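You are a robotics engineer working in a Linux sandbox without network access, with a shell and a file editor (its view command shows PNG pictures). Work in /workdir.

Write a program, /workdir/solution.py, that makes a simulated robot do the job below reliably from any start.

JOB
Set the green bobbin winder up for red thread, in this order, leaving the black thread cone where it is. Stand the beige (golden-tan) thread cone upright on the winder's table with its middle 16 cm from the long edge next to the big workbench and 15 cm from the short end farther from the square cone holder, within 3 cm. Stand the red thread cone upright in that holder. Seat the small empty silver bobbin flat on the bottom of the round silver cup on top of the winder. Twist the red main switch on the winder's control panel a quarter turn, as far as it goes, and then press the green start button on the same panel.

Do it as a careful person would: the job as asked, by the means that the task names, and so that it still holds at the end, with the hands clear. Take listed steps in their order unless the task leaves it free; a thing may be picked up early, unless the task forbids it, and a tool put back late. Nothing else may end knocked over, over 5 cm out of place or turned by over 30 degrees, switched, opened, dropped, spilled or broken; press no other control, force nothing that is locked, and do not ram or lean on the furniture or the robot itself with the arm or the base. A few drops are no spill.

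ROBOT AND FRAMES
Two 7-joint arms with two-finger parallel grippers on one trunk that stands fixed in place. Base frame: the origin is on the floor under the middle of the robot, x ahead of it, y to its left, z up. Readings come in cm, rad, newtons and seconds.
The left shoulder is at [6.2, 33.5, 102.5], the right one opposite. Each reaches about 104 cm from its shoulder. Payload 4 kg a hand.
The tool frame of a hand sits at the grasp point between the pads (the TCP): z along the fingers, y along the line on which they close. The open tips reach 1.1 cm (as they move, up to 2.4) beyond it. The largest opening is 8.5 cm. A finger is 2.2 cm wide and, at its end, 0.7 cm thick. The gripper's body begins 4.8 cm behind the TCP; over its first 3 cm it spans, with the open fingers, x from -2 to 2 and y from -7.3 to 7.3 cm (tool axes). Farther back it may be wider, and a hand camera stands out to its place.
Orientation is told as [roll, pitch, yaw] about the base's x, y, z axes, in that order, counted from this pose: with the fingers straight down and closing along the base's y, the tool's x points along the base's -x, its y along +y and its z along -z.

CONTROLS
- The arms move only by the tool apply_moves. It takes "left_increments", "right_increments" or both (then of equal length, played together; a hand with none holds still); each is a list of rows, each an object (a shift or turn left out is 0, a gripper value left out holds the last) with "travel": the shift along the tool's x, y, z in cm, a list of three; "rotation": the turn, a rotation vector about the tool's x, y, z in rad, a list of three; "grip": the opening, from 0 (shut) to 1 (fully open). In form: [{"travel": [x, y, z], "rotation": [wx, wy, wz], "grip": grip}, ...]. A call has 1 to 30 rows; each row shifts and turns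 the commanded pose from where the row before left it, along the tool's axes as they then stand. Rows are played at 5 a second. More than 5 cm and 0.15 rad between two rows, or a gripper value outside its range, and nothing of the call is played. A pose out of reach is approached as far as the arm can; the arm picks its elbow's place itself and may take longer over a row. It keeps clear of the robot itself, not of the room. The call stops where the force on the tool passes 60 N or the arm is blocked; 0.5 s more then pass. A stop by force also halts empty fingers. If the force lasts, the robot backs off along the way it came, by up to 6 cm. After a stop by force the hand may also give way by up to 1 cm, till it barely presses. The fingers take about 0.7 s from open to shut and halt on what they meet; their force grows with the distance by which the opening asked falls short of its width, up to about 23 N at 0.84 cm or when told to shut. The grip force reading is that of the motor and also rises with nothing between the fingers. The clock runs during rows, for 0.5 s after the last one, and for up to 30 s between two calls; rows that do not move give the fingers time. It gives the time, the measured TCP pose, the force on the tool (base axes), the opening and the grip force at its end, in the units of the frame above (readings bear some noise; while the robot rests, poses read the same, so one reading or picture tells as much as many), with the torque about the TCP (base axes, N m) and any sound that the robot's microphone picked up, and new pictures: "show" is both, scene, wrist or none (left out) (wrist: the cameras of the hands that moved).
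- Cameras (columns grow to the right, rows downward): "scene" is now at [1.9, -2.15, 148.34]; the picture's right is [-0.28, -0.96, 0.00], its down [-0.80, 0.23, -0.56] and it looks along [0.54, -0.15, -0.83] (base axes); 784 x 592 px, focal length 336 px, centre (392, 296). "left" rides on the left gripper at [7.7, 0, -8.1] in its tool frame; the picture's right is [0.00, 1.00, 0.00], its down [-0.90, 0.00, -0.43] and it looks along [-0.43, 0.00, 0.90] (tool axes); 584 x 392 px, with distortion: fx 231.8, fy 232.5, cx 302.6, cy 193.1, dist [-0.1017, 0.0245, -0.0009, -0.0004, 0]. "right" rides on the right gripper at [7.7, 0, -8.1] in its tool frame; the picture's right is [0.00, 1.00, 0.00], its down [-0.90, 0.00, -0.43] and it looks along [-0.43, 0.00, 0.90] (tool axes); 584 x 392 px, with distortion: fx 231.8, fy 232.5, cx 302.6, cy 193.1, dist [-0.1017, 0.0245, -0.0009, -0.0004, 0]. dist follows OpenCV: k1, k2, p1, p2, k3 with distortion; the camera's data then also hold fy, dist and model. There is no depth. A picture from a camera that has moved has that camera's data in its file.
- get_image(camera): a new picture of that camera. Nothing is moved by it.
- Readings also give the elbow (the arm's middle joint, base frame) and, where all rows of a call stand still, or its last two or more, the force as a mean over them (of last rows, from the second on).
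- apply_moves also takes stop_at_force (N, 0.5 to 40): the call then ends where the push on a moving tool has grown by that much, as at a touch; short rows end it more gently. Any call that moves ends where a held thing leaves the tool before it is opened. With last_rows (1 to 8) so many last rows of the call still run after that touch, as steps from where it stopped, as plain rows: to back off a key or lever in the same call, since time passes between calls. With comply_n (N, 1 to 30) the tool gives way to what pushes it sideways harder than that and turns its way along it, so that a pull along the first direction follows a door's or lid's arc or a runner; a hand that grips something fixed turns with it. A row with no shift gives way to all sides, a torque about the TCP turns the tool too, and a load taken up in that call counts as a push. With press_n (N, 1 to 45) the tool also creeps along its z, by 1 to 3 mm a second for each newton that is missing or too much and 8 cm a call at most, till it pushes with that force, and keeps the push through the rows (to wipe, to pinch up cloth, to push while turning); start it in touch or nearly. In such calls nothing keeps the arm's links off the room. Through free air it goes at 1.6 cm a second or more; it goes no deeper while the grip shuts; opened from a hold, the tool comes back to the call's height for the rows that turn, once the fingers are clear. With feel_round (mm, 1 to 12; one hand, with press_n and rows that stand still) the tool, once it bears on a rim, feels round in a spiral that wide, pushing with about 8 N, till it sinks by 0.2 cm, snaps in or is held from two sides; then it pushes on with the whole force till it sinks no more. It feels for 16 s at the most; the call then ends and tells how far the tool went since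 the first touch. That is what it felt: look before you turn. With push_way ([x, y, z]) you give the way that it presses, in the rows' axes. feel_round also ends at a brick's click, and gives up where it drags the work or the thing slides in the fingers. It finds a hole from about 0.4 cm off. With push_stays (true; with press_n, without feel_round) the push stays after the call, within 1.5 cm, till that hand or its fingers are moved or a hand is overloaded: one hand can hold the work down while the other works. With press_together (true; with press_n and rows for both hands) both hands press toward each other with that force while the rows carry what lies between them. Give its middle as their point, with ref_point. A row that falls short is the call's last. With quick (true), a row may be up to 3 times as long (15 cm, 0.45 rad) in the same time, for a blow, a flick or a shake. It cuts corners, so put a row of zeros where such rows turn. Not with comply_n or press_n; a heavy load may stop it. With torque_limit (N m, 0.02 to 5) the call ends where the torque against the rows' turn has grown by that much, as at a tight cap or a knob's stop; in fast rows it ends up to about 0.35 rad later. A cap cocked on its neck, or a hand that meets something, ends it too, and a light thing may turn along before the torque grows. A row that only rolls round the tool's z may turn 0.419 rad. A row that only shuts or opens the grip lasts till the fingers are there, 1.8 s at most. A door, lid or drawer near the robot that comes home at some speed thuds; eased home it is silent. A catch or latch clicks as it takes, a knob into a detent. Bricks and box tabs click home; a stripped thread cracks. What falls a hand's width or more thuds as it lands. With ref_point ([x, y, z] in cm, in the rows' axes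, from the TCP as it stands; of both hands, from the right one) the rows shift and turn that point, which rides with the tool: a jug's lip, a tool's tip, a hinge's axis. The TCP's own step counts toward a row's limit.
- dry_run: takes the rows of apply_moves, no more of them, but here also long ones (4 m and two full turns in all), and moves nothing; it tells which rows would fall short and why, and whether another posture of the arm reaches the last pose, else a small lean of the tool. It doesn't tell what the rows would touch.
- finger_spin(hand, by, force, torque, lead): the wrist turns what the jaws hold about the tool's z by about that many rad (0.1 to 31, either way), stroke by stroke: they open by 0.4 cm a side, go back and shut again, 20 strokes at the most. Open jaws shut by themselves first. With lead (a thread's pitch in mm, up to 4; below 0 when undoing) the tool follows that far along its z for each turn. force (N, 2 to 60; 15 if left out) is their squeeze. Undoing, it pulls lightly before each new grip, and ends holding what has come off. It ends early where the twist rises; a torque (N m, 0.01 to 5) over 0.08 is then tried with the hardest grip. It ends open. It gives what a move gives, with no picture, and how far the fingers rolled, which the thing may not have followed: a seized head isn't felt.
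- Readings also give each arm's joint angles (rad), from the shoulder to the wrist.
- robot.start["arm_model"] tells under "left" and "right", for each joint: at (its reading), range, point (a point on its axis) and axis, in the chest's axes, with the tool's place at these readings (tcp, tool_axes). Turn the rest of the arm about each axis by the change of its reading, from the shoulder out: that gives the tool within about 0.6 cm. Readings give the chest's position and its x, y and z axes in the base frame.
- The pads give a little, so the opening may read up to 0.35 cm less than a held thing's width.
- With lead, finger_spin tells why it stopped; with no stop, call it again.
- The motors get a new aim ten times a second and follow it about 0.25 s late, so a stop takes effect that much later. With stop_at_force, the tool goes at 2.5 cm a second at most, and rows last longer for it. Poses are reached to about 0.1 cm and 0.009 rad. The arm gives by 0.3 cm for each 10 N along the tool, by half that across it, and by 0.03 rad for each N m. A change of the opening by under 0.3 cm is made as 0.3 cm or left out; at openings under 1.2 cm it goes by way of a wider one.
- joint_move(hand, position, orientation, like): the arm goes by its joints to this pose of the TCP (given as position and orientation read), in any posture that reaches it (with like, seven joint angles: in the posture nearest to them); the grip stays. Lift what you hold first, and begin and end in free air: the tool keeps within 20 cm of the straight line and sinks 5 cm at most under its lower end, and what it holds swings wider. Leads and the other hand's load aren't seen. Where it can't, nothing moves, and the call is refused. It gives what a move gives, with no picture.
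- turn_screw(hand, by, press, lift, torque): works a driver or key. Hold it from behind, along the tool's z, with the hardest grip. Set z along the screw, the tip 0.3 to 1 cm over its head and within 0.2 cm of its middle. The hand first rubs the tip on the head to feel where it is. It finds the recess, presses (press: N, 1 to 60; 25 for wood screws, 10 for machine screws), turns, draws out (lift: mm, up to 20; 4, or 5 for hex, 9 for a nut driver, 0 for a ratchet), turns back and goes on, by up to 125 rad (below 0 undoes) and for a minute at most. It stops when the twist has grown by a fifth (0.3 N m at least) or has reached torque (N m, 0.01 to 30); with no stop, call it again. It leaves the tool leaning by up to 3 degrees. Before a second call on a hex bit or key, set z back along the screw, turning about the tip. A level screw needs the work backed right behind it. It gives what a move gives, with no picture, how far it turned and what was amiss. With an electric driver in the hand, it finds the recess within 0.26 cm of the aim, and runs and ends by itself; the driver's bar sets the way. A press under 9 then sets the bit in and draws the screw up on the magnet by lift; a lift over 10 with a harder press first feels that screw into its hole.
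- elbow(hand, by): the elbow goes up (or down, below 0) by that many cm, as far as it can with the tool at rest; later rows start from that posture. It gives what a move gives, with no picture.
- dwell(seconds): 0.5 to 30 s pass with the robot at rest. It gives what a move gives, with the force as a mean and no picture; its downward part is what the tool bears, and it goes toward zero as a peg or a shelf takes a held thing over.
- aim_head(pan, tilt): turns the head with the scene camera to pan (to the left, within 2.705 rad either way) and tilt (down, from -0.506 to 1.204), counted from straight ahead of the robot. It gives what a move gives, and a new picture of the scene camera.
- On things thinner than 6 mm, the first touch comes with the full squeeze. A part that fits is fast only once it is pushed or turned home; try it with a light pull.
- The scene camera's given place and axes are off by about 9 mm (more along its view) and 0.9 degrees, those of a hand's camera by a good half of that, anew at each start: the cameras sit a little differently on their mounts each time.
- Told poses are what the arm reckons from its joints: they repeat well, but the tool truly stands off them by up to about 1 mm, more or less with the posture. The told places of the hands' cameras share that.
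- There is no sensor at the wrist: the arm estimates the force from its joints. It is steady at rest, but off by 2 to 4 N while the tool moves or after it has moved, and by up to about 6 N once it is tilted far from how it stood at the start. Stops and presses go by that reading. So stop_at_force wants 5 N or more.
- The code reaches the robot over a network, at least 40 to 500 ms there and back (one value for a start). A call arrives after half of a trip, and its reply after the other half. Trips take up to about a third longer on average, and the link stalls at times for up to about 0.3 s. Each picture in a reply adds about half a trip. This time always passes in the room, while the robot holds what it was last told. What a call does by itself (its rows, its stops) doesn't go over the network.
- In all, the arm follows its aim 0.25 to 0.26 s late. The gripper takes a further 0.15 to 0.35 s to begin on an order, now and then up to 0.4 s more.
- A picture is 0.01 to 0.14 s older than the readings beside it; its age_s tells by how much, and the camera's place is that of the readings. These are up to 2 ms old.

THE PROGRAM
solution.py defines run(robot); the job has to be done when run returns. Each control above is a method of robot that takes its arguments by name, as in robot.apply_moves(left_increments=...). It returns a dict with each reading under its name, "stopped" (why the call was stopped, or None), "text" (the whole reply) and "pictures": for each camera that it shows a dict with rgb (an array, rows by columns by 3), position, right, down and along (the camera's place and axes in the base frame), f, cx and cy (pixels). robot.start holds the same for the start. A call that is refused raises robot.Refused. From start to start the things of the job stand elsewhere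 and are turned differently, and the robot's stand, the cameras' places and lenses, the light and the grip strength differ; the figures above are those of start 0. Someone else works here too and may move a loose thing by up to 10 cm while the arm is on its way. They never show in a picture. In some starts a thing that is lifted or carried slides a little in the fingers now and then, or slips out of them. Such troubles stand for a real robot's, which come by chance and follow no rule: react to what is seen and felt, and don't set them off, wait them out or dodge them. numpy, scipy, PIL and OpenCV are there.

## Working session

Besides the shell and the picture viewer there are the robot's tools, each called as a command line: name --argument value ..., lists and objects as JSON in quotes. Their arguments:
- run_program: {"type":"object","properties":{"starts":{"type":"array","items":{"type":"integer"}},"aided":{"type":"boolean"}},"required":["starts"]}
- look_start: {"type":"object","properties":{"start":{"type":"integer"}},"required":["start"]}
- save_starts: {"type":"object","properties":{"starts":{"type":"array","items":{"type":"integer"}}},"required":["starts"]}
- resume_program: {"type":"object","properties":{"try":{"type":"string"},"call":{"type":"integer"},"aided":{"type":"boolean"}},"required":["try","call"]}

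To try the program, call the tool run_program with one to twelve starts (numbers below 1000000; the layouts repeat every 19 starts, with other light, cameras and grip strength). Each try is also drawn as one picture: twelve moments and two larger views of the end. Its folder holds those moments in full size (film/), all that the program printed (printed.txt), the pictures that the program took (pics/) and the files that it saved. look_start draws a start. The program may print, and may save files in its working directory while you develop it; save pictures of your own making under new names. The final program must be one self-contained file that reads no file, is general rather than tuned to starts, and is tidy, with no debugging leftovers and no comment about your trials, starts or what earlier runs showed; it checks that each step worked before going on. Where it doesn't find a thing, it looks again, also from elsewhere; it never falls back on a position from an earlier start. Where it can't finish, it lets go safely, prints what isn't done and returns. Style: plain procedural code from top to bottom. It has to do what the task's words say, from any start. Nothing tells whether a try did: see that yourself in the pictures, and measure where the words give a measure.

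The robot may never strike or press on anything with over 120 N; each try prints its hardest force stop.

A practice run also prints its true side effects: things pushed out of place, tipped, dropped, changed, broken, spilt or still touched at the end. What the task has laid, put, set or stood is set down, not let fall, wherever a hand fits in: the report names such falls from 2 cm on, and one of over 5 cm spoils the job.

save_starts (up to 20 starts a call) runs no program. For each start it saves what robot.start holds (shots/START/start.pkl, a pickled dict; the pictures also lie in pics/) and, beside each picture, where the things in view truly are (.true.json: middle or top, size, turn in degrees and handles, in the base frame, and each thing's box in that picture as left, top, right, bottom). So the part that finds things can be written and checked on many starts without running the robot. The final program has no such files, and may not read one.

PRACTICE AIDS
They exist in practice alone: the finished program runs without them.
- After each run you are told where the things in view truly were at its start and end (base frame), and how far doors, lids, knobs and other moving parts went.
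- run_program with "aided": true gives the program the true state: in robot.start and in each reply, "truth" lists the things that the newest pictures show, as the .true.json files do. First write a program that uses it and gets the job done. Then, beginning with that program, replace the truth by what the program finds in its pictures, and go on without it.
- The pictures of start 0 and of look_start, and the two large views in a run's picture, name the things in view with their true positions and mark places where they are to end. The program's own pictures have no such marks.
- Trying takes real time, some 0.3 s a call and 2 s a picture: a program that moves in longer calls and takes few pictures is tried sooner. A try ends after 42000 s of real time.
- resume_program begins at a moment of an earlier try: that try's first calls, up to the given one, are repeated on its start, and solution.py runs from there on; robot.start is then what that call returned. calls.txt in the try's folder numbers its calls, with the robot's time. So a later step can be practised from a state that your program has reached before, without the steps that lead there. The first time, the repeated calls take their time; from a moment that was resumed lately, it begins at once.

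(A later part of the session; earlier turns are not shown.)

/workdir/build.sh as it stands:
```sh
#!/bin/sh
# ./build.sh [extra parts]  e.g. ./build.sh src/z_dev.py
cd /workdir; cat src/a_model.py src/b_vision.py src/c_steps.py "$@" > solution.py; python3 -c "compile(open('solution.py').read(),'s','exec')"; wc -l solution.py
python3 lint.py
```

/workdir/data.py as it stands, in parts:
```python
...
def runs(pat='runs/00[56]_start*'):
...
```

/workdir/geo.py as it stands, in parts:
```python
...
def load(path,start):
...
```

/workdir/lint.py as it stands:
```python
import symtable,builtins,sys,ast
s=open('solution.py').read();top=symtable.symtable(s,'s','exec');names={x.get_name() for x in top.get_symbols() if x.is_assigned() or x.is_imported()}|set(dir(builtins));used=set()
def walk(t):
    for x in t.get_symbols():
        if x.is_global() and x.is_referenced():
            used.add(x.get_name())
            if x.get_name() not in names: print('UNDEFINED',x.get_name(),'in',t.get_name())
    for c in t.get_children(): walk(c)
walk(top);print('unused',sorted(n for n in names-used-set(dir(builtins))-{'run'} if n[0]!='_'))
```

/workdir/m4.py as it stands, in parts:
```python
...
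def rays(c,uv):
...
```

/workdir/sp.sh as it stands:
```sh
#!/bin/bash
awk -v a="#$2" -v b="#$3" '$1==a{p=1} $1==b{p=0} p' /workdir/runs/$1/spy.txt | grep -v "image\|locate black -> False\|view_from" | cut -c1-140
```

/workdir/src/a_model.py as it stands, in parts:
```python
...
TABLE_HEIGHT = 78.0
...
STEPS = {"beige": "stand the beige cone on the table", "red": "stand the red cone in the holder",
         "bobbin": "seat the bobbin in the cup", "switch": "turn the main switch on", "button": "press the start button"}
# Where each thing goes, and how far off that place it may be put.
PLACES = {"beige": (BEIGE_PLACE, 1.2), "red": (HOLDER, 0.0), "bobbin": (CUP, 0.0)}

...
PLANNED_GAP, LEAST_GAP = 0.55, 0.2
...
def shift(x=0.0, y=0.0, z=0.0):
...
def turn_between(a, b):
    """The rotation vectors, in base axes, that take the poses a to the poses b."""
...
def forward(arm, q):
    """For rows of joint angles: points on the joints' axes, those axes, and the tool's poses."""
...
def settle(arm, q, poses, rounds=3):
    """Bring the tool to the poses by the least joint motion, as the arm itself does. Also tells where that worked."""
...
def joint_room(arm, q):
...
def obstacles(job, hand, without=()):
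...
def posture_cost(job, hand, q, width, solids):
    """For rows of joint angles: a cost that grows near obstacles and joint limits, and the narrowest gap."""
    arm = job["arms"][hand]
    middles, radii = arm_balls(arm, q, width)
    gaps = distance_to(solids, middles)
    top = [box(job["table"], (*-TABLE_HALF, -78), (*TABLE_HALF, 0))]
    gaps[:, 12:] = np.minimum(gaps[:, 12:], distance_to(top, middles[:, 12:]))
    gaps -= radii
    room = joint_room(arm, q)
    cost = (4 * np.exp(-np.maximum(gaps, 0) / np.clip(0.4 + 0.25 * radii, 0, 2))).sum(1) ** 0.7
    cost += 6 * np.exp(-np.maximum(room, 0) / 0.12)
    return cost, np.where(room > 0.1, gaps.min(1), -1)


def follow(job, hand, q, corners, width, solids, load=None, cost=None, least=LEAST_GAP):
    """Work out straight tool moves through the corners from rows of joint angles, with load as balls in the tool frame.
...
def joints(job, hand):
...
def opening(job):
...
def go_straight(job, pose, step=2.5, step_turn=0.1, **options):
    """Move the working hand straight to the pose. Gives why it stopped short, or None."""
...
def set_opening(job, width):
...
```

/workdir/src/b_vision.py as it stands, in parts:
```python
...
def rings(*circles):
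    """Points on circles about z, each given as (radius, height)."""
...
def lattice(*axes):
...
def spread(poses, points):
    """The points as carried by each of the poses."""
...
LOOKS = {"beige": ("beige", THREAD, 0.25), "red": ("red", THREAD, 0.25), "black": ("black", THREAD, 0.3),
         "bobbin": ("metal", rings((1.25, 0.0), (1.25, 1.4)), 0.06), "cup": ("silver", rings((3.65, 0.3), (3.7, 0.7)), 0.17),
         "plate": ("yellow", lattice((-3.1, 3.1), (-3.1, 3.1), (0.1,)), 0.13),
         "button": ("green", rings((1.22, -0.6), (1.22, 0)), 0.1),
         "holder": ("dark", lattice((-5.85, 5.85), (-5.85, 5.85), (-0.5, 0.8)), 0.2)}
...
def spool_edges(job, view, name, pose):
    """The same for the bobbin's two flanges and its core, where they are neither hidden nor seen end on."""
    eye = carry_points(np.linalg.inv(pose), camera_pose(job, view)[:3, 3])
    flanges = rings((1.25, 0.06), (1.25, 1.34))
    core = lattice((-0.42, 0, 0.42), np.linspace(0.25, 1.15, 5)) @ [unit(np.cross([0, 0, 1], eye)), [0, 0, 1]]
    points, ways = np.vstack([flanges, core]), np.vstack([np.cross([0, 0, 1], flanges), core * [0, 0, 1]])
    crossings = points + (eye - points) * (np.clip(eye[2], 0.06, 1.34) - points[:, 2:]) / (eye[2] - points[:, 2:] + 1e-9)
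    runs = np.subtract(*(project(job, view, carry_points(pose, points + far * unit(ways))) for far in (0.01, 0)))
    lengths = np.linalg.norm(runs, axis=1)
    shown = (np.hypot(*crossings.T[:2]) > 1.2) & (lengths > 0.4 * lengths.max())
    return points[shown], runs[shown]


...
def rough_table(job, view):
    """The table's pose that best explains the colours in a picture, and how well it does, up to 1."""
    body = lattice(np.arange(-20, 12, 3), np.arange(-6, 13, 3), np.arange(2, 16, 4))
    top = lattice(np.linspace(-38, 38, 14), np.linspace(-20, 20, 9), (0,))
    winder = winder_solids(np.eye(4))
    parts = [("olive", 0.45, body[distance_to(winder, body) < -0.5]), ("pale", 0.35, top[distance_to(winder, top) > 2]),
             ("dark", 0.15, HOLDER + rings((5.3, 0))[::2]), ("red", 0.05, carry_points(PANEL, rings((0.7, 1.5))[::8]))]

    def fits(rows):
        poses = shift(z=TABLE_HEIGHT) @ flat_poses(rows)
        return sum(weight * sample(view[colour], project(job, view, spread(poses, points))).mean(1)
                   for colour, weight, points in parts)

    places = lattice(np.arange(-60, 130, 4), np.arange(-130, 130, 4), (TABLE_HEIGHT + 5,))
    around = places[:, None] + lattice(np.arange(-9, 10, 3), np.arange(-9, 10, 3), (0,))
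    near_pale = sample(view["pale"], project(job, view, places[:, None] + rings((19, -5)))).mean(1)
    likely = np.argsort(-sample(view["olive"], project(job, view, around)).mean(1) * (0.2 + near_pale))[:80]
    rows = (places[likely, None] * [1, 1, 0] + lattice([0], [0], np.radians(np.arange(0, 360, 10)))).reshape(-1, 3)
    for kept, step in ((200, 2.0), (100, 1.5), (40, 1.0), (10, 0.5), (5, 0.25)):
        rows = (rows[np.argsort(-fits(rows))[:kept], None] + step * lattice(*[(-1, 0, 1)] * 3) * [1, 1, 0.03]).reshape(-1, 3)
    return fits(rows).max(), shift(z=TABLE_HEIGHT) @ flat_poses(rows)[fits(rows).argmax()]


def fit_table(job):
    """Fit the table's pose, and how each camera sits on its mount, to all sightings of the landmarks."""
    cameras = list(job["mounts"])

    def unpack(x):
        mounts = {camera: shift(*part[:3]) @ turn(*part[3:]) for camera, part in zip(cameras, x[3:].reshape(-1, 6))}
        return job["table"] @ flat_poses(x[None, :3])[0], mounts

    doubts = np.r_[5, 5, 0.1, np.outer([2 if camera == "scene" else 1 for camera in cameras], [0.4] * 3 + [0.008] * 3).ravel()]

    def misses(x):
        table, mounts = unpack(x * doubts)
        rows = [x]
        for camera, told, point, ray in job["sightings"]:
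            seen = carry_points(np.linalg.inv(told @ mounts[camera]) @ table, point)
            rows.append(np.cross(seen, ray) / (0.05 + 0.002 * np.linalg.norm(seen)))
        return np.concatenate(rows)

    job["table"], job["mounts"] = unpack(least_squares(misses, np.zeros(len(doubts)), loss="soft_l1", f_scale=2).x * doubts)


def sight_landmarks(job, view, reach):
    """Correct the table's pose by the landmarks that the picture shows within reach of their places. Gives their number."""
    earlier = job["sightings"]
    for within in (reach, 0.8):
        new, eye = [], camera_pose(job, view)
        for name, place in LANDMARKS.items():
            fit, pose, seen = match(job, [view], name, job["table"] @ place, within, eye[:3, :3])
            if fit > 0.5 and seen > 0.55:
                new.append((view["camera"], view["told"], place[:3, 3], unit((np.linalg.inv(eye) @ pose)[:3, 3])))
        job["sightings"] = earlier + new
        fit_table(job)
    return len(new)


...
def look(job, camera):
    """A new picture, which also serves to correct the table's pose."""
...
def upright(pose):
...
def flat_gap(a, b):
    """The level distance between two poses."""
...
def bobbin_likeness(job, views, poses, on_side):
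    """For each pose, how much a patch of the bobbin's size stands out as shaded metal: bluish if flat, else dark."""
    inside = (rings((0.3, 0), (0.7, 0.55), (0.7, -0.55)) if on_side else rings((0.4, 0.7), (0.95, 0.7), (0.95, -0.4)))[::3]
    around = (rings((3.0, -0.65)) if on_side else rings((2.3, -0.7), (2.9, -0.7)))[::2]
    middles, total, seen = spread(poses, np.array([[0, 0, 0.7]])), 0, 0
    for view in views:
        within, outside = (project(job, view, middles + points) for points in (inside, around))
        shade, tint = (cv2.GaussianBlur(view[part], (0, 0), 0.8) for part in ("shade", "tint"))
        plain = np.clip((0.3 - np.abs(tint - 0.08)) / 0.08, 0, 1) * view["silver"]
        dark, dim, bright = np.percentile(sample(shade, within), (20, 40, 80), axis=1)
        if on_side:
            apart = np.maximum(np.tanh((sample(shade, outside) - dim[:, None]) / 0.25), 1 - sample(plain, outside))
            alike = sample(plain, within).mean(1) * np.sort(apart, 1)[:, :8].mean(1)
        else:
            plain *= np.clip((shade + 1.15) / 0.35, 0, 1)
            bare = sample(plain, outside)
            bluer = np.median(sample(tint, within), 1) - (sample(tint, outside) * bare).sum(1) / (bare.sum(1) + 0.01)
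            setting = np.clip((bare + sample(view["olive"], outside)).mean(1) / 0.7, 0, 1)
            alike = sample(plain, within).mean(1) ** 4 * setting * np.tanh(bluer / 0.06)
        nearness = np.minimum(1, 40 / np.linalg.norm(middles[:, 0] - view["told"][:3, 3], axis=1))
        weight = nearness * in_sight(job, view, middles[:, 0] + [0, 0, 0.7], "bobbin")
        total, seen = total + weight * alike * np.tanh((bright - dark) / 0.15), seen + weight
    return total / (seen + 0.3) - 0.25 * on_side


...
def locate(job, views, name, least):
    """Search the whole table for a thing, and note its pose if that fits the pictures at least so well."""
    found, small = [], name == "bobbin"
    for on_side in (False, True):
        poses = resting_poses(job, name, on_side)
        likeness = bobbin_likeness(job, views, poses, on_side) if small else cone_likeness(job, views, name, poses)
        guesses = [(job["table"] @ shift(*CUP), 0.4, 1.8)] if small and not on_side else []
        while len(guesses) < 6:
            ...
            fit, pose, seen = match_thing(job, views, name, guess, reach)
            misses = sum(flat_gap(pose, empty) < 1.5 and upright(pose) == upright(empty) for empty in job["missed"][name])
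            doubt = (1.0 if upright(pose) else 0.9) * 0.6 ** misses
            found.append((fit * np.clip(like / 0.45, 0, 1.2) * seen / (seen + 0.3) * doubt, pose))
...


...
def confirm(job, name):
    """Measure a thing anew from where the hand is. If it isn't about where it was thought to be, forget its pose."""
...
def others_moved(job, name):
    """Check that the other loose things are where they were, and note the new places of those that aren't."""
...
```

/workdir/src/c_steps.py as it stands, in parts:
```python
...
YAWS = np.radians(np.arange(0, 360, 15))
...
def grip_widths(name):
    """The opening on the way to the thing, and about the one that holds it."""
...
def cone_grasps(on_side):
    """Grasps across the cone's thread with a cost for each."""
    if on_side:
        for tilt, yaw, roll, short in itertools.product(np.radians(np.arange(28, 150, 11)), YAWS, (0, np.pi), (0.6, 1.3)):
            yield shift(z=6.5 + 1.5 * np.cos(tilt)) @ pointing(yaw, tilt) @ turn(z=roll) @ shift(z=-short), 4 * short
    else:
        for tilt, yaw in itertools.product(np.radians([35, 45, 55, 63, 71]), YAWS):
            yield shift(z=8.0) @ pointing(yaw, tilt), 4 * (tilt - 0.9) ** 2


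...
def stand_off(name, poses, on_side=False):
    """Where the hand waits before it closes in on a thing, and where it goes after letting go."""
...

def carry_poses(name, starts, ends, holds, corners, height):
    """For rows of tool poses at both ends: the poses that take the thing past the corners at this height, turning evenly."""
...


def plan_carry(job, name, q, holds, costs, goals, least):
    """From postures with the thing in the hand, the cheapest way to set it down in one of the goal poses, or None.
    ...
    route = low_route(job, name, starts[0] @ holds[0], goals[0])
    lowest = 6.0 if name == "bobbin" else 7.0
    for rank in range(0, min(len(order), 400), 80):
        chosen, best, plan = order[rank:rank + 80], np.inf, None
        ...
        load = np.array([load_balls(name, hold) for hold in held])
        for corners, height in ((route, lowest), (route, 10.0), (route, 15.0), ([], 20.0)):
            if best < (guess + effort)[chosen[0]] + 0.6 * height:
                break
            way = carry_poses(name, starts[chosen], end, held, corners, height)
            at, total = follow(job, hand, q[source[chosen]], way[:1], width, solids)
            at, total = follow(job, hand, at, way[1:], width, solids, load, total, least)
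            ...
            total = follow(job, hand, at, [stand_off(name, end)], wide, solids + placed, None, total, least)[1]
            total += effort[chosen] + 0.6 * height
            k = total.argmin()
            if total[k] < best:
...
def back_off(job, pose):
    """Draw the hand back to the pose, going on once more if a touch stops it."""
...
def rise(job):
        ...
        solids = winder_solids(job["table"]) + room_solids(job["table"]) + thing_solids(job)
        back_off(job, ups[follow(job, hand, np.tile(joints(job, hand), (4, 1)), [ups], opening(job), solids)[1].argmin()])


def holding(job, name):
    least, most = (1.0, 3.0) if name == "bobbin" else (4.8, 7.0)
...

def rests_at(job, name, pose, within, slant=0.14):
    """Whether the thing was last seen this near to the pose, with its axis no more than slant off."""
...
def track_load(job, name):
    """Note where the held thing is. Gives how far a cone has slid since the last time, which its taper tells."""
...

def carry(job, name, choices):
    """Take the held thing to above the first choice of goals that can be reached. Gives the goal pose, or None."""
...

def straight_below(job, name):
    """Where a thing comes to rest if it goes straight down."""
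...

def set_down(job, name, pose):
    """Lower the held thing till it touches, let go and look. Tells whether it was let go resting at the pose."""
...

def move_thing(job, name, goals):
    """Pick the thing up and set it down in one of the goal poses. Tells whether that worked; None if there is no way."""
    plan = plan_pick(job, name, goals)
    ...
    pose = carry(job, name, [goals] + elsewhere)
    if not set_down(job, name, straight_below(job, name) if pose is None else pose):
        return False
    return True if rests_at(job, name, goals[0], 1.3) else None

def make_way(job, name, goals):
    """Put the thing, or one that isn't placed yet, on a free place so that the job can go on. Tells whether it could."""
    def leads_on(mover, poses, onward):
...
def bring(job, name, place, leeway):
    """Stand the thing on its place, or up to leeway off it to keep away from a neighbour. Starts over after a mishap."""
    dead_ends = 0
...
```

```bash
cd /workdir; ./sp.sh 014_start43 25 42; echo ...; ./sp.sh 014_start43 86 146 | grep -v joint; OMP_NUM_THREADS=1 python3 tr.py 014_start43 86 146
```

```text
#25 apply r3 t56.9 [33.83, -5.54, 91.86] F[-1.1, -1.0, -0.8] w8.51 g0.0  
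   confirm beige -> True fit 0.99 seen 1.0 at [-30.    6.    6.9] up1 err 0.17
#27 apply r15 t61.1 [33.19, -3.65, 86.48] F[-2.1, -1.0, -0.1] w8.51 g0.1  
#28 apply r2 t63.2 [33.23, -3.65, 86.51] F[0.5, -0.2, -0.3] w5.78 g30.1  
#29 apply r3 t64.4 [33.23, -3.67, 89.46] F[-2.0, -0.8, -1.6] w5.51 g1.6  
   carry beige -> None
#30 apply r2 t66.0 [33.19, -3.67, 89.47] F[-1.9, -1.2, -1.6] w8.51 g0.0  
#31 apply r7 t68.0 [34.55, -7.66, 100.75] F[-1.2, -1.9, -2.7] w8.51 g0.0  
   confirm beige -> True fit 0.96 seen 1.0 at [-30.    6.1   6.9] up1 err 0.19
   move_thing beige -> False
#33 joint r t70.8 [34.61, -7.58, 97.76] F[-3.3, -3.1, -0.2] w8.51 g0.1  
   confirm beige -> True fit 0.97 seen 1.0 at [-30.    6.    6.9] up1 err 0.11
#37 apply r1 t73.8 [34.56, -7.67, 97.79] F[-2.6, -1.2, 0.1] w8.51 g0.1  
#38 apply r3 t75.0 [33.84, -5.52, 91.85] F[-0.6, -0.5, 1.3] w8.51 g0.0  
   confirm beige -> True fit 0.99 seen 1.0 at [-29.9   6.    6.9] up1 err 0.15
#40 apply r15 t79.4 [33.25, -3.64, 86.51] F[-0.7, -0.7, -0.5] w8.51 g0.1  
#41 apply r2 t81.3 [33.24, -3.65, 86.53] F[-0.5, -0.5, -0.1] w5.78 g30.7  
...
   confirm red -> True fit 0.99 seen 1.0 at [  8.5 -19.3   6.4] up1 err 0.03
#88 apply r1 t166.7 [68.85, -26.04, 97.25] F[2.3, 4.2, 0.4] w8.48 g0.1  
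#89 apply r3 t167.9 [71.01, -26.47, 91.41] F[2.9, 3.5, 0.2] w8.48 g0.0  
   confirm red -> True fit 0.99 seen 1.0 at [  8.5 -19.3   6.4] up1 err 0.03
#91 apply r15 t172.7 [72.98, -26.87, 85.97] F[2.4, 3.8, 0.7] w8.48 g0.0  
#92 apply r2 t174.8 [72.98, -26.84, 85.95] F[2.0, 3.7, 1.8] w5.78 g31.0  
#93 apply r3 t176.4 [73.01, -26.84, 88.97] F[1.1, 3.1, -0.9] w5.78 g30.4  
   carry red -> None
#94 apply r17 t182.0 [73.04, -26.78, 85.96] F[2.2, 3.2, 1.8] w5.78 g30.4 stopped in row 15 (right hand): the force on the tool changed by as
#95 apply r2 t183.4 [72.99, -26.88, 85.95] F[1.3, 3.3, 1.6] w8.51 g0.1  
#96 apply r7 t185.6 [68.79, -26.17, 97.22] F[3.6, 3.3, 0.5] w8.51 g0.0  
   confirm red -> True fit 0.99 seen 1.0 at [  8.6 -19.3   6.4] up1 err 0.04
   move_thing red -> None
   confirm red -> True fit 0.91 seen 1.0 at [  8.7 -19.1   6.4] up1 err 0.26
#104 apply r1 t201.2 [72.05, -31.87, 95.73] F[-0.5, 0.7, -0.2] w8.51 g0.1  
#105 apply r3 t202.4 [72.63, -29.4, 91.14] F[-1.1, -0.1, 2.1] w8.51 g0.0  
   confirm red -> True fit 0.91 seen 0.9 at [  8.7 -19.2   6.4] up1 err 0.20
#107 apply r15 t207.4 [73.09, -26.79, 85.98] F[-0.8, 0.0, -0.6] w8.51 g0.0  
#108 apply r2 t209.6 [73.13, -26.84, 86.07] F[0.9, 1.4, 0.6] w5.87 g31.1  
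#109 apply r3 t210.8 [73.15, -26.82, 89.03] F[0.9, 3.2, -1.3] w5.87 g31.0  
#110 apply r3 t212.3 [73.1, -26.89, 93.04] F[0.2, 0.5, -2.1] w5.87 g30.9  
#113 apply r5 t217.0 [67.1, -20.97, 93.1] F[1.2, 0.1, -1.4] w5.87 g30.4  
   carry red -> ..
#116 apply r30 t227.5 [67.06, -21.05, 86.05] F[-1.4, 0.0, 1.9] w5.84 g30.7 stopped in row 30 (right hand): the force on the tool changed by 
#117 apply r2 t229.1 [67.06, -21.06, 86.05] F[-1.7, 0.2, 2.2] w8.51 g0.0  
#118 apply r6 t230.9 [66.06, -26.12, 95.78] F[0.3, 2.2, 0.0] w8.51 g0.0  
   confirm red -> True fit 0.92 seen 1.0 at [  3.  -13.    6.4] up1 err 0.27
   move_thing red -> True
   make_way red -> True
   confirm red -> True fit 0.98 seen 1.0 at [  3.  -13.    6.4] up1 err 0.25
#124 apply r1 t241.6 [67.36, -25.15, 97.26] F[-0.4, 2.4, -0.5] w8.51 g0.1  
#125 apply r3 t242.8 [67.14, -22.84, 91.39] F[-1.5, -1.9, 0.4] w8.51 g0.1  
   confirm red -> True fit 0.99 seen 1.0 at [  3.  -13.    6.4] up1 err 0.22
#127 apply r15 t247.9 [67.1, -20.92, 85.93] F[-1.2, 1.6, 0.5] w8.51 g0.1  
#128 apply r2 t250.0 [67.06, -20.92, 85.97] F[-0.4, 0.8, 0.5] w5.78 g30.6  
#129 apply r3 t251.2 [67.04, -20.91, 89.02] F[0.2, 1.6, -3.7] w5.78 g30.6  
#130 apply r3 t252.9 [67.0, -20.99, 92.96] F[-0.2, 1.2, -3.2] w5.78 g30.4  
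#133 apply r8 t258.4 [52.3, -25.58, 92.98] F[-0.6, 0.9, -1.7] w5.78 g30.5  
#136 apply r5 t263.4 [43.39, -26.16, 92.98] F[0.2, -0.4, -1.1] w5.78 g30.1  
#139 apply r6 t268.7 [34.0, -20.56, 92.94] F[0.5, -0.1, -1.4] w5.64 g27.5  
#142 apply r9 t274.1 [33.48, -9.14, 93.03] F[-0.3, -2.4, -0.5] w3.7 g2.1 stopped in row 7 (right hand): the held thing left the tool; the co
   carry red -> None
#143 apply r2 t276.3 [33.46, -9.1, 93.05] F[-0.8, -1.9, -1.3] w8.51 g0.1  
#144 apply r7 t278.3 [34.7, -13.2, 104.27] F[-1.5, 1.3, -1.5] w8.51 g0.1  
87 tcp [  4.6 -18.   19.2] thing [  8.6 -19.2   6.4] tilt 0 in tool [-6.1  0.1 12.1]
90 tcp [  6.7 -18.7  13.4] thing [  8.6 -19.2   6.4] tilt 0 in tool [-3.5 -0.   6.4]
97 tcp [  4.5 -18.3  19.2] thing [  8.6 -19.2   6.4] tilt 0 in tool [-6.1 -0.1 12.1]
101 tcp [  7.3 -24.3  17.7] thing [  8.6 -19.2   6.4] tilt 0 in tool [-7.7 -0.1  9.9]
103 tcp [  7.3 -24.3  17.7] thing [  8.6 -19.2   6.4] tilt 0 in tool [-7.7 -0.1  9.9]
106 tcp [  8.2 -21.7  13.1] thing [  8.6 -19.2   6.4] tilt 0 in tool [-4.9 -0.2  5.3]
111 tcp [  8.7 -19.2  15. ] thing [  8.7 -19.2  13.4] tilt 0 in tool [-1.5 -0.   0.7]
114 tcp [  3.  -13.   15.1] thing [  3.  -13.   13.4] tilt 0 in tool [-1.5  0.   0.7]
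119 tcp [  1.7 -18.1  17.8] thing [  2.9 -13.1   6.4] tilt 0 in tool [-7.8 -0.1  9.7]
121 tcp [  3.1 -17.2  19.2] thing [  2.9 -13.1   6.4] tilt 0 in tool [-6.1 -0.1 12. ]
123 tcp [  3.1 -17.2  19.2] thing [  2.9 -13.1   6.4] tilt 0 in tool [-6.1 -0.1 12. ]
126 tcp [  3.  -14.9  13.4] thing [  2.9 -13.1   6.4] tilt 0 in tool [-3.7 -0.   6.2]
131 tcp [  2.9 -13.   15. ] thing [  2.9 -13.1  13.4] tilt 0 in tool [-1.2 -0.   1. ]
134 tcp [-12.  -16.9  15. ] thing [-12.  -17.   13.4] tilt 0 in tool [-1.2 -0.   1. ]
137 tcp [-20.9 -17.   15. ] thing [-20.9 -17.2  13.4] tilt 0 in tool [-1.2 -0.   1. ]
140 tcp [-30.  -11.   14.9] thing [-30.  -11.1  12.8] tilt 1 in tool [-1.6 -0.   1.4]
145 tcp [-28.9  -3.7  26.3] thing [-30.3  -4.8   6.4] tilt 0 in tool [-14.6  -1.5  13.5]
146 tcp [-28.9  -3.7  26.3] thing [-30.3  -4.8   6.4] tilt 0 in tool [-14.6  -1.5  13.5]
```

```bash
cd /workdir && ls runs/014_start43 && cat > rp.py <<'E'
# replay a logged run offline up to call N, then run a snippet with job: python3 rp.py RUN N FUNC [extra parts]  -> pickles job at first call of FUNC after N
from data import *
g=load(['a_model','b_vision','c_steps']+sys.argv[4:])
(r,i,log),=runs('runs/'+sys.argv[1]);N=int(sys.argv[2])
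class R:
    class Refused(Exception): pass
    start=log[0][2];k=0
    def __getattr__(s,n):
        def call(**kw):
            R.k+=1; assert log[R.k][0]==n,(R.k,n,log[R.k][0]); return log[R.k][2]
        return call
f=g[sys.argv[3]]
def stop(job,*a,**k):
    if R.k>=N:
        pickle.dump(({x:y for x,y in job.items() if x!='robot'},a,k),open('/tmp/job.pkl','wb'));print('saved at',R.k);sys.exit()
    return f(job,*a,**k)
g[sys.argv[3]]=stop
g['run'](R())
E
OMP_NUM_THREADS=1 python3 rp.py 014_start43 93 carry y_moved
```

```text
calls.txt
film
film.png
log.pkl
pics
printed.txt
solution.py
spy.txt
belief of red moved by 6.1 to [ 14.6 -18.7   0. ]
saved at 93
```

```bash
cd /workdir; OMP_NUM_THREADS=1 python3 - <<'E'
from data import *
g=load();globals().update(g)
job,(name,choices),_=pickle.load(open('/tmp/job.pkl','rb'))
track_load(job,name)
q=joints(job,'right');arm=job['arms']['right'];print(q,arm['range'].T,joint_room(arm,q[None]))
S=obstacles(job,'right',[name]);print(posture_cost(job,'right',q[None],5.8,S))
P=forward(arm,q[None])[2]
for dz in(1,2,3,4,7):
    m,ok=settle(arm,q[None],shift(z=dz)@P,3);print(dz,m.round(2),ok,joint_room(arm,m),posture_cost(job,'right',m,5.8,S))
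E
```

```text
[ 0.529  0.719  0.461  1.772 -1.379 -0.047  0.904] [[-3.05433 -2.19911 -3.05433  0.03491 -3.05433 -2.04204 -3.05433]
 [ 3.05433  2.19911  3.05433  2.53073  3.05433  2.04204  3.05433]] [0.75873]
(array([0.28153383]), array([6.4429493], dtype=float32))
1 [[ 0.67  0.75  0.7   1.77 -1.44  0.1   0.89]] [ True] [0.75989218] (array([0.27422396]), array([6.4445915], dtype=float32))
2 [[ 0.75  0.78  0.83  1.77 -1.41  0.19  0.82]] [ True] [0.7646958] (array([0.26895862]), array([6.4457626], dtype=float32))
3 [[ 0.81  0.8   0.95  1.76 -1.4   0.28  0.78]] [ True] [0.77082748] (array([0.26526216]), array([6.446886], dtype=float32))
4 [[ 0.84  0.82  1.02  1.75 -1.37  0.34  0.73]] [False] [0.77707886] (array([0.2628454]), array([6.4477005], dtype=float32))
7 [[ 0.93  0.82  1.18  1.73 -1.13  0.44  0.48]] [False] [0.80286644] (array([0.25936315]), array([6.449381], dtype=float32))
```

```bash
cd /workdir && python3 - <<'E'
p='src/a_model.py';s=open(p).read()
old='''    cost += 6 * np.exp(-np.maximum(room, 0) / 0.12)
'''
new='''    cost += 6 * np.exp(-np.maximum(room, 0) / 0.12) + 3 * np.exp(-np.abs(q[:, 5]) / 0.15)
'''
assert old in s;s=s.replace(old,new)
s=s.replace('"""For rows of joint angles: a cost that grows near obstacles and joint limits, and the narrowest gap."""','"""For rows of joint angles: a cost for near obstacles, joint limits and a straight wrist, and the narrowest gap."""')
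open(p,'w').write(s)

p='src/c_steps.py';s=open(p).read()
def rep(a,b):
    global s
    assert s.count(a)==1,a
    s=s.replace(a,b)
def between(a,b): return s[s.index(a):s.index(b)]
rep(between('def carry_poses','def plan_carry'),'''def carry_poses(name, starts, ends, holds, corners, heights):
    """For rows of tool poses at both ends: the poses that take the thing past the corners, turning it evenly.

    It travels at the first of the heights and comes down to the second on the last leg.
    """
    middles = spread(holds, LOOKS[name][1].mean(0, keepdims=True))[:, 0, :, None]
    first, last = ((poses[:, :2, :3] @ middles)[..., 0] + poses[:, :2, 3] for poses in (starts, ends))
    places = np.stack(np.broadcast_arrays(first, *corners, last))
    covered = np.cumsum(np.linalg.norm(np.diff(places, axis=0, prepend=places[:1]), axis=2) + 1e-6, 0) - 1e-6
    way, spin = [], turn_between(starts, ends)
    for place, part, height in zip(places, covered / covered[-1], np.repeat(heights, [len(places) - 1, 1])):
        poses = starts.copy()
        poses[:, :3, :3] = Rotation.from_rotvec(spin * part[:, None]).as_matrix() @ starts[:, :3, :3]
        poses[:, :2, 3] = place - (poses[:, :2, :3] @ middles)[..., 0]
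        poses[:, 2, 3] = TABLE_HEIGHT + height + np.linalg.inv(holds)[:, 2, 3]
        way.append(poses)
    return way


''')
rep('''    lowest = 6.0 if name == "bobbin" else 7.0
''','''    low = 6.0 if name == "bobbin" else 7.0
    options = [(route, (low, min(low, goals[0][2, 3] - TABLE_HEIGHT + 4))), (route, (low, low)), (route, (10, 10)),
               (route, (15, 15)), ([], (20, 20))]
''')
rep('''        for corners, height in ((route, lowest), (route, 10.0), (route, 15.0), ([], 20.0)):
            if best < (guess + effort)[chosen[0]] + 0.6 * height:
                break
            way = carry_poses(name, starts[chosen], end, held, corners, height)
''','''        for corners, heights in options:
            if best < (guess + effort)[chosen[0]] + 0.6 * heights[1]:
                break
            way = carry_poses(name, starts[chosen], end, held, corners, heights)
''')
rep('total += effort[chosen] + 0.6 * height\n','total += effort[chosen] + 0.6 * heights[1]\n')
rep(between('def holding','def rests_at'),'''def gripped_width(job):
    """The width of what the shut hand holds. Fingers that are still closing are given time."""
    if job["now"][job["hand"] + "_finger_force"] < 6 and opening(job) > 0.8:
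        set_opening(job, 0)
    return opening(job)


def holding(job, name):
    least, most = (1.0, 3.0) if name == "bobbin" else (4.8, 7.0)
    return least < gripped_width(job) < most


''')
rep(between('def carry(','def straight_below'),'''def lower(job, name, pose):
    """Lower the held thing till it touches. Tells whether it rests at about the height of the pose.

    The force reading may also stop the hand in free air, so an early stop counts only if the hand gets no farther.
    """
    gaps = [np.inf, np.inf]
    for force in np.arange(6, 12, 0.5):
        track_load(job, name)
        gaps.append(job["things"][name][2, 3] - pose[2, 3])
        if gripped_width(job) < 0.8 or gaps[-1] < 0.25 or gaps[-3] - gaps[-1] < 0.15:
            break
        go_straight(job, shift(z=-gaps[-1] - 2) @ job["aim"][job["hand"]], 0.25, stop_at_force=float(force))
    return holding(job, name) and gaps[-1] < 1.5


def carry(job, name, choices):
    """Set the held thing on the first choice of goals that can be reached. Gives the goal pose, or None."""
    track_load(job, name)
    for _ in range(6):
        q, hold = joints(job, job["hand"]), job["hold"]
        plans = (plan_carry(job, name, q[None], hold[None], np.zeros(1), goals, LEAST_GAP) for goals in choices)
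        plan = holding(job, name) and next(filter(None, plans), None)
        if not plan:
            break
        *way, end = plan[1]
        for pose in way:
            stopped = go_straight(job, pose, 2.0)
            if track_load(job, name) > 1.0 or stopped or not holding(job, name) or others_moved(job, name):
                break
        else:
            if lower(job, name, end @ hold):
                return end @ hold
            choices = choices[1:]
    return None


''')
rep(between('def set_down','def move_thing'),'''def let_go(job, name, pose):
    """Open the hand, draw it back and look. Tells whether the thing rests at the pose."""
    set_opening(job, grip_widths(name)[0])
    job["things"][name] = pose
    back_off(job, stand_off(name, job["aim"][job["hand"]]))
    return confirm(job, name) and rests_at(job, name, pose, 1.3)


''')
rep('''    if not set_down(job, name, straight_below(job, name) if pose is None else pose):
        return False
''','''    gently = pose is not None
    if pose is None:
        pose = straight_below(job, name)
        gently = lower(job, name, pose)
    if not let_go(job, name, pose) or not gently:
        return False
''')
open(p,'w').write(s)
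E
./build.sh src/z_dev.py; cat t2.py; awk 'length>120{print FILENAME":"FNR": "length}' src/[abc]_[mvs]*.py; grep -h "apply r.*w2\.[45].*stopped" runs/01[34]*/spy.txt | cut -c1-90
```

```text
1479 solution.py
unused []
from dev import *
g=load();globals().update(g)
def fake_go(job,hand,route):
    job['now'][hand+'_joint angles']=route[-1].tolist(); return True
g['go_by_joints']=fake_go
pc=g['plan_carry'];last=[None]
def pc2(*a):
    last[0]=pc(*a);return last[0]
g['plan_carry']=pc2
def desc(P,T):
    z=T[:3,:3].T@P[:3,2];return f"yaw{np.degrees(np.arctan2(z[1],z[0])):.0f}/t{np.degrees(np.arccos(min(1,-z[2]))):.0f}"
def way(T,grasp):
    W=[(np.linalg.inv(T)@w@np.linalg.inv(grasp))[:3,3] for w in last[0][1][:-1]];return f'h{W[-1][2]:.0f} '+' '.join(f'({w[0]:.0f},{w[1]:.0f})' for w in W)
if __name__=='__main__':
  for i in map(int,sys.argv[1:]):
    job=true_job(g,i);T=job['table'];park(job,'left');o=f"{i}"
    for name,(place,lee) in PLACES.items():
        t=time.time()
        away=min([place-(np.linalg.inv(T)@P)[:3,3] for n,P in job['things'].items() if n!=name],key=np.linalg.norm)*[1,1,0];spot=place+unit(away)*np.clip(13-np.linalg.norm(away),0,lee)
        for k in range(2):
            p=plan_pick(job,name,poses_at(job,spot))
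            if p: break
            o+=' SWAP';park(job,job['hand']);job['hand']='left' if job['hand']=='right' else 'right'
        if p is None: o+=f' | {name} NONE'
        else:
            fake_go(job,job['hand'],[p[0]])
            o+=f" | {name} {desc(job['things'][name]@p[1],T)} {way(T,p[1])} {time.time()-t:.0f}s"
        job['things'][name]=T@shift(*spot)
    print(o,flush=True)
src/a_model.py:33: 121
src/b_vision.py:105: 125
src/b_vision.py:131: 121
src/b_vision.py:228: 125
src/b_vision.py:240: 127
src/b_vision.py:250: 124
src/b_vision.py:254: 124
src/b_vision.py:361: 123
src/b_vision.py:424: 122
src/c_steps.py:27: 122
src/c_steps.py:214: 122
src/c_steps.py:324: 121
src/c_steps.py:346: 121
src/c_steps.py:375: 121
#104 apply r15 t211.4 [73.83, -17.35, 84.45] F[-0.3, -1.1, -1.4] w2.52 g42.5 stopped in ro
#102 apply r15 t195.3 [70.86, -35.19, 84.36] F[2.7, 0.3, 2.0] w2.53 g44.8 stopped in row 1
#178 apply r15 t373.8 [69.16, -32.77, 84.4] F[1.7, 0.4, 1.7] w2.48 g25.9 stopped in row 13
#104 apply r15 t218.9 [74.69, -15.71, 84.39] F[-0.8, -1.4, -0.5] w2.57 g39.8 stopped in ro
#129 apply r15 t247.1 [67.35, -13.25, 84.44] F[-3.0, 2.4, 2.8] w2.59 g25.2 stopped in row 
#108 apply r15 t188.9 [76.62, -20.51, 84.37] F[-0.6, -0.1, 2.1] w2.55 g30.9 stopped in row
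#139 apply r15 t323.5 [67.45, -4.76, 84.52] F[-0.3, 1.3, 0.1] w2.57 g26.5 stopped in row 1
#101 apply r15 t210.4 [71.56, -3.71, 84.34] F[1.1, 0.2, 1.0] w2.56 g43.9 stopped in row 14
#149 apply r15 t243.6 [67.66, -38.39, 84.44] F[1.7, -1.7, 3.1] w2.56 g37.7 stopped in row 
#151 apply r15 t296.4 [56.36, -36.75, 84.51] F[-0.6, -0.3, 1.5] w2.56 g39.7 stopped in row
#169 apply r15 t313.9 [69.22, -32.78, 84.37] F[1.0, 2.2, -1.0] w2.52 g38.7 stopped in row 
```

```bash
cd /workdir && python3 - <<'E'
def edit(p,pairs):
    s=open(p).read()
    for a,b in pairs:
        assert s.count(a)==1,a
        s=s.replace(a,b)
    open(p,'w').write(s)
edit('src/a_model.py',[('''         "bobbin": "seat the bobbin in the cup", "switch": "turn the main switch on", "button": "press the start button"}
''','''         "bobbin": "seat the bobbin in the cup", "switch": "turn the main switch on",
         "button": "press the start button"}
''')])
edit('src/b_vision.py',[
('''         "bobbin": ("metal", rings((1.25, 0.0), (1.25, 1.4)), 0.06), "cup": ("silver", rings((3.65, 0.3), (3.7, 0.7)), 0.17),
''','''         "bobbin": ("metal", rings((1.25, 0.0), (1.25, 1.4)), 0.06),
         "cup": ("silver", rings((3.65, 0.3), (3.7, 0.7)), 0.17),
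'''),
('''    crossings = points + (eye - points) * (np.clip(eye[2], 0.06, 1.34) - points[:, 2:]) / (eye[2] - points[:, 2:] + 1e-9)
''','''    rays = eye - points
    crossings = points + rays * (np.clip(eye[2], 0.06, 1.34) - points[:, 2:]) / (rays[:, 2:] + 1e-9)
'''),
('''    for kept, step in ((200, 2.0), (100, 1.5), (40, 1.0), (10, 0.5), (5, 0.25)):
        rows = (rows[np.argsort(-fits(rows))[:kept], None] + step * lattice(*[(-1, 0, 1)] * 3) * [1, 1, 0.03]).reshape(-1, 3)
''','''    nudges = lattice((-1, 0, 1), (-1, 0, 1), (-0.03, 0, 0.03))
    for kept, step in ((200, 2.0), (100, 1.5), (40, 1.0), (10, 0.5), (5, 0.25)):
        rows = (rows[np.argsort(-fits(rows))[:kept], None] + step * nudges).reshape(-1, 3)
'''),
('''    cameras = list(job["mounts"])

''','''    cameras = list(job["mounts"])
    looseness = [2 if camera == "scene" else 1 for camera in cameras]
    doubts = np.r_[5, 5, 0.1, np.outer(looseness, [0.4] * 3 + [0.008] * 3).ravel()]

'''),
('''    doubts = np.r_[5, 5, 0.1, np.outer([2 if camera == "scene" else 1 for camera in cameras], [0.4] * 3 + [0.008] * 3).ravel()]

''',''),
('''    job["table"], job["mounts"] = unpack(least_squares(misses, np.zeros(len(doubts)), loss="soft_l1", f_scale=2).x * doubts)
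''','''    best = least_squares(misses, np.zeros(len(doubts)), loss="soft_l1", f_scale=2).x
    job["table"], job["mounts"] = unpack(best * doubts)
'''),
('''    inside = (rings((0.3, 0), (0.7, 0.55), (0.7, -0.55)) if on_side else rings((0.4, 0.7), (0.95, 0.7), (0.95, -0.4)))[::3]
    around = (rings((3.0, -0.65)) if on_side else rings((2.3, -0.7), (2.9, -0.7)))[::2]
''','''    if on_side:
        inside, around = rings((0.3, 0), (0.7, 0.55), (0.7, -0.55))[::3], rings((3.0, -0.65))[::2]
    else:
        inside, around = rings((0.4, 0.7), (0.95, 0.7), (0.95, -0.4))[::3], rings((2.3, -0.7), (2.9, -0.7))[::2]
'''),
('''            misses = sum(flat_gap(pose, empty) < 1.5 and upright(pose) == upright(empty) for empty in job["missed"][name])
''','''            misses = sum(flat_gap(pose, old) < 1.5 and upright(pose) == upright(old) for old in job["missed"][name])
''')])
edit('src/c_steps.py',[
('''        for tilt, yaw, roll, short in itertools.product(np.radians(np.arange(28, 150, 11)), YAWS, (0, np.pi), (0.6, 1.3)):
''','''        tilts = np.radians(np.arange(28, 150, 11))
        for tilt, yaw, roll, short in itertools.product(tilts, YAWS, (0, np.pi), (0.6, 1.3)):
'''),
('''        back_off(job, ups[follow(job, hand, np.tile(joints(job, hand), (4, 1)), [ups], opening(job), solids)[1].argmin()])
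''','''        costs = follow(job, hand, np.tile(joints(job, hand), (len(ups), 1)), [ups], opening(job), solids)[1]
        back_off(job, ups[costs.argmin()])
'''),
('"""Pick the thing up and set it down in one of the goal poses. Tells whether that worked; None if there is no way."""','"""Pick the thing up and set it down in one of the goals. Tells whether that worked; None if there is no way."""'),
('''"""Put the thing, or one that isn't placed yet, on a free place so that the job can go on. Tells whether it could."""''','''"""Put the thing, or one that isn't placed yet, on a free place so that the job can go on. Tells if it could."""'''),
('''"""Stand the thing on its place, or up to leeway off it to keep away from a neighbour. Starts over after a mishap."""''','''"""Stand the thing on its place, or up to leeway off it, away from a neighbour. Starts over after a mishap."""'''),
('gaps[-1] < 0.25 or','gaps[-1] < 0.4 or')])
E
./build.sh src/z_dev.py; awk 'length>120{print FILENAME":"FNR": "length}' src/[abc]_[mvs]*.py; export OMP_NUM_THREADS=1; (python3 t2.py 0 1 2 3 4 5 6 7 8 9 > o1 2>&1 & python3 t2.py 10 11 12 13 14 15 16 17 18 > o2 2>&1; wait); cat o1 o2 | sed 's/([-0-9,]*) //g'
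```

```text
1488 solution.py
unused []
src/b_vision.py:258: 124
0 | beige yaw99/t55 h4 1s | red yaw-21/t45 h4 1s | bobbin yaw-51/t10 h6 2s
1 | beige yaw-121/t63 h4 1s | red yaw-61/t55 h4 2s | bobbin yaw-46/t10 h6 1s
2 | beige yaw-44/t45 h4 2s | red yaw-59/t55 h4 1s | bobbin yaw-59/t10 h6 1s
3 | beige yaw106/t55 h4 1s | red yaw-14/t55 h4 1s | bobbin yaw91/t30 h6 1s
4 | beige yaw100/t55 h4 1s | red yaw-20/t45 h4 2s | bobbin yaw100/t20 h6 2s
5 | beige yaw117/t45 h4 1s | red yaw-18/t55 h4 1s | bobbin yaw102/t20 h6 2s
6 | beige yaw-63/t55 h4 1s | red yaw-33/t55 h4 1s | bobbin yaw87/t30 h6 1s
7 | beige yaw86/t55 h4 1s | red yaw41/t63 h4 1s | bobbin yaw86/t20 h6 2s
8 | beige yaw-64/t55 h4 1s | red yaw-49/t45 h4 1s | bobbin yaw-79/t10 h6 1s
9 | beige yaw-45/t55 h4 1s | red yaw-15/t45 h5 1s | bobbin yaw-15/t10 h6 1s
10 | beige yaw101/t45 h4 1s | red yaw-19/t45 h4 1s | bobbin yaw86/t30 h6 1s
11 | beige yaw-62/t55 h4 1s | red yaw-47/t55 h4 1s | bobbin yaw88/t30 h6 1s
12 | beige yaw100/t55 h4 1s | red yaw40/t55 h4 1s | bobbin yaw10/t10 h6 2s
13 | beige yaw-88/t55 h4 1s | red yaw-73/t55 h4 1s | bobbin yaw-88/t10 h6 2s
14 | beige yaw-125/t63 h4 1s | red yaw-65/t55 h4 2s | bobbin yaw-5/t10 h6 1s
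15 | beige yaw89/t45 h4 1s | red yaw-31/t45 h4 1s | bobbin yaw-61/t10 h6 2s
16 | beige yaw138/t45 h4 1s | red yaw-27/t45 h4 1s | bobbin yaw-27/t10 h6 3s
17 | beige yaw-82/t55 h4 1s | red yaw38/t63 h4 1s | bobbin yaw53/t10 h6 1s
18 | beige yaw148/t45 h4 1s | red yaw58/t45 h4 1s | bobbin yaw103/t30 h6 1s
```

```bash
cd /workdir && python3 - <<'E'
p='src/b_vision.py';s=open(p).read()
a='''"""Correct the table's pose by the landmarks that the picture shows within reach of their places. Gives their number."""'''
assert a in s
open(p,'w').write(s.replace(a,'''"""Correct the table's pose by the landmarks seen within reach of their places. Gives their number."""'''))
E
./build.sh src/z_dev.py
```

```text
1488 solution.py
unused []
```

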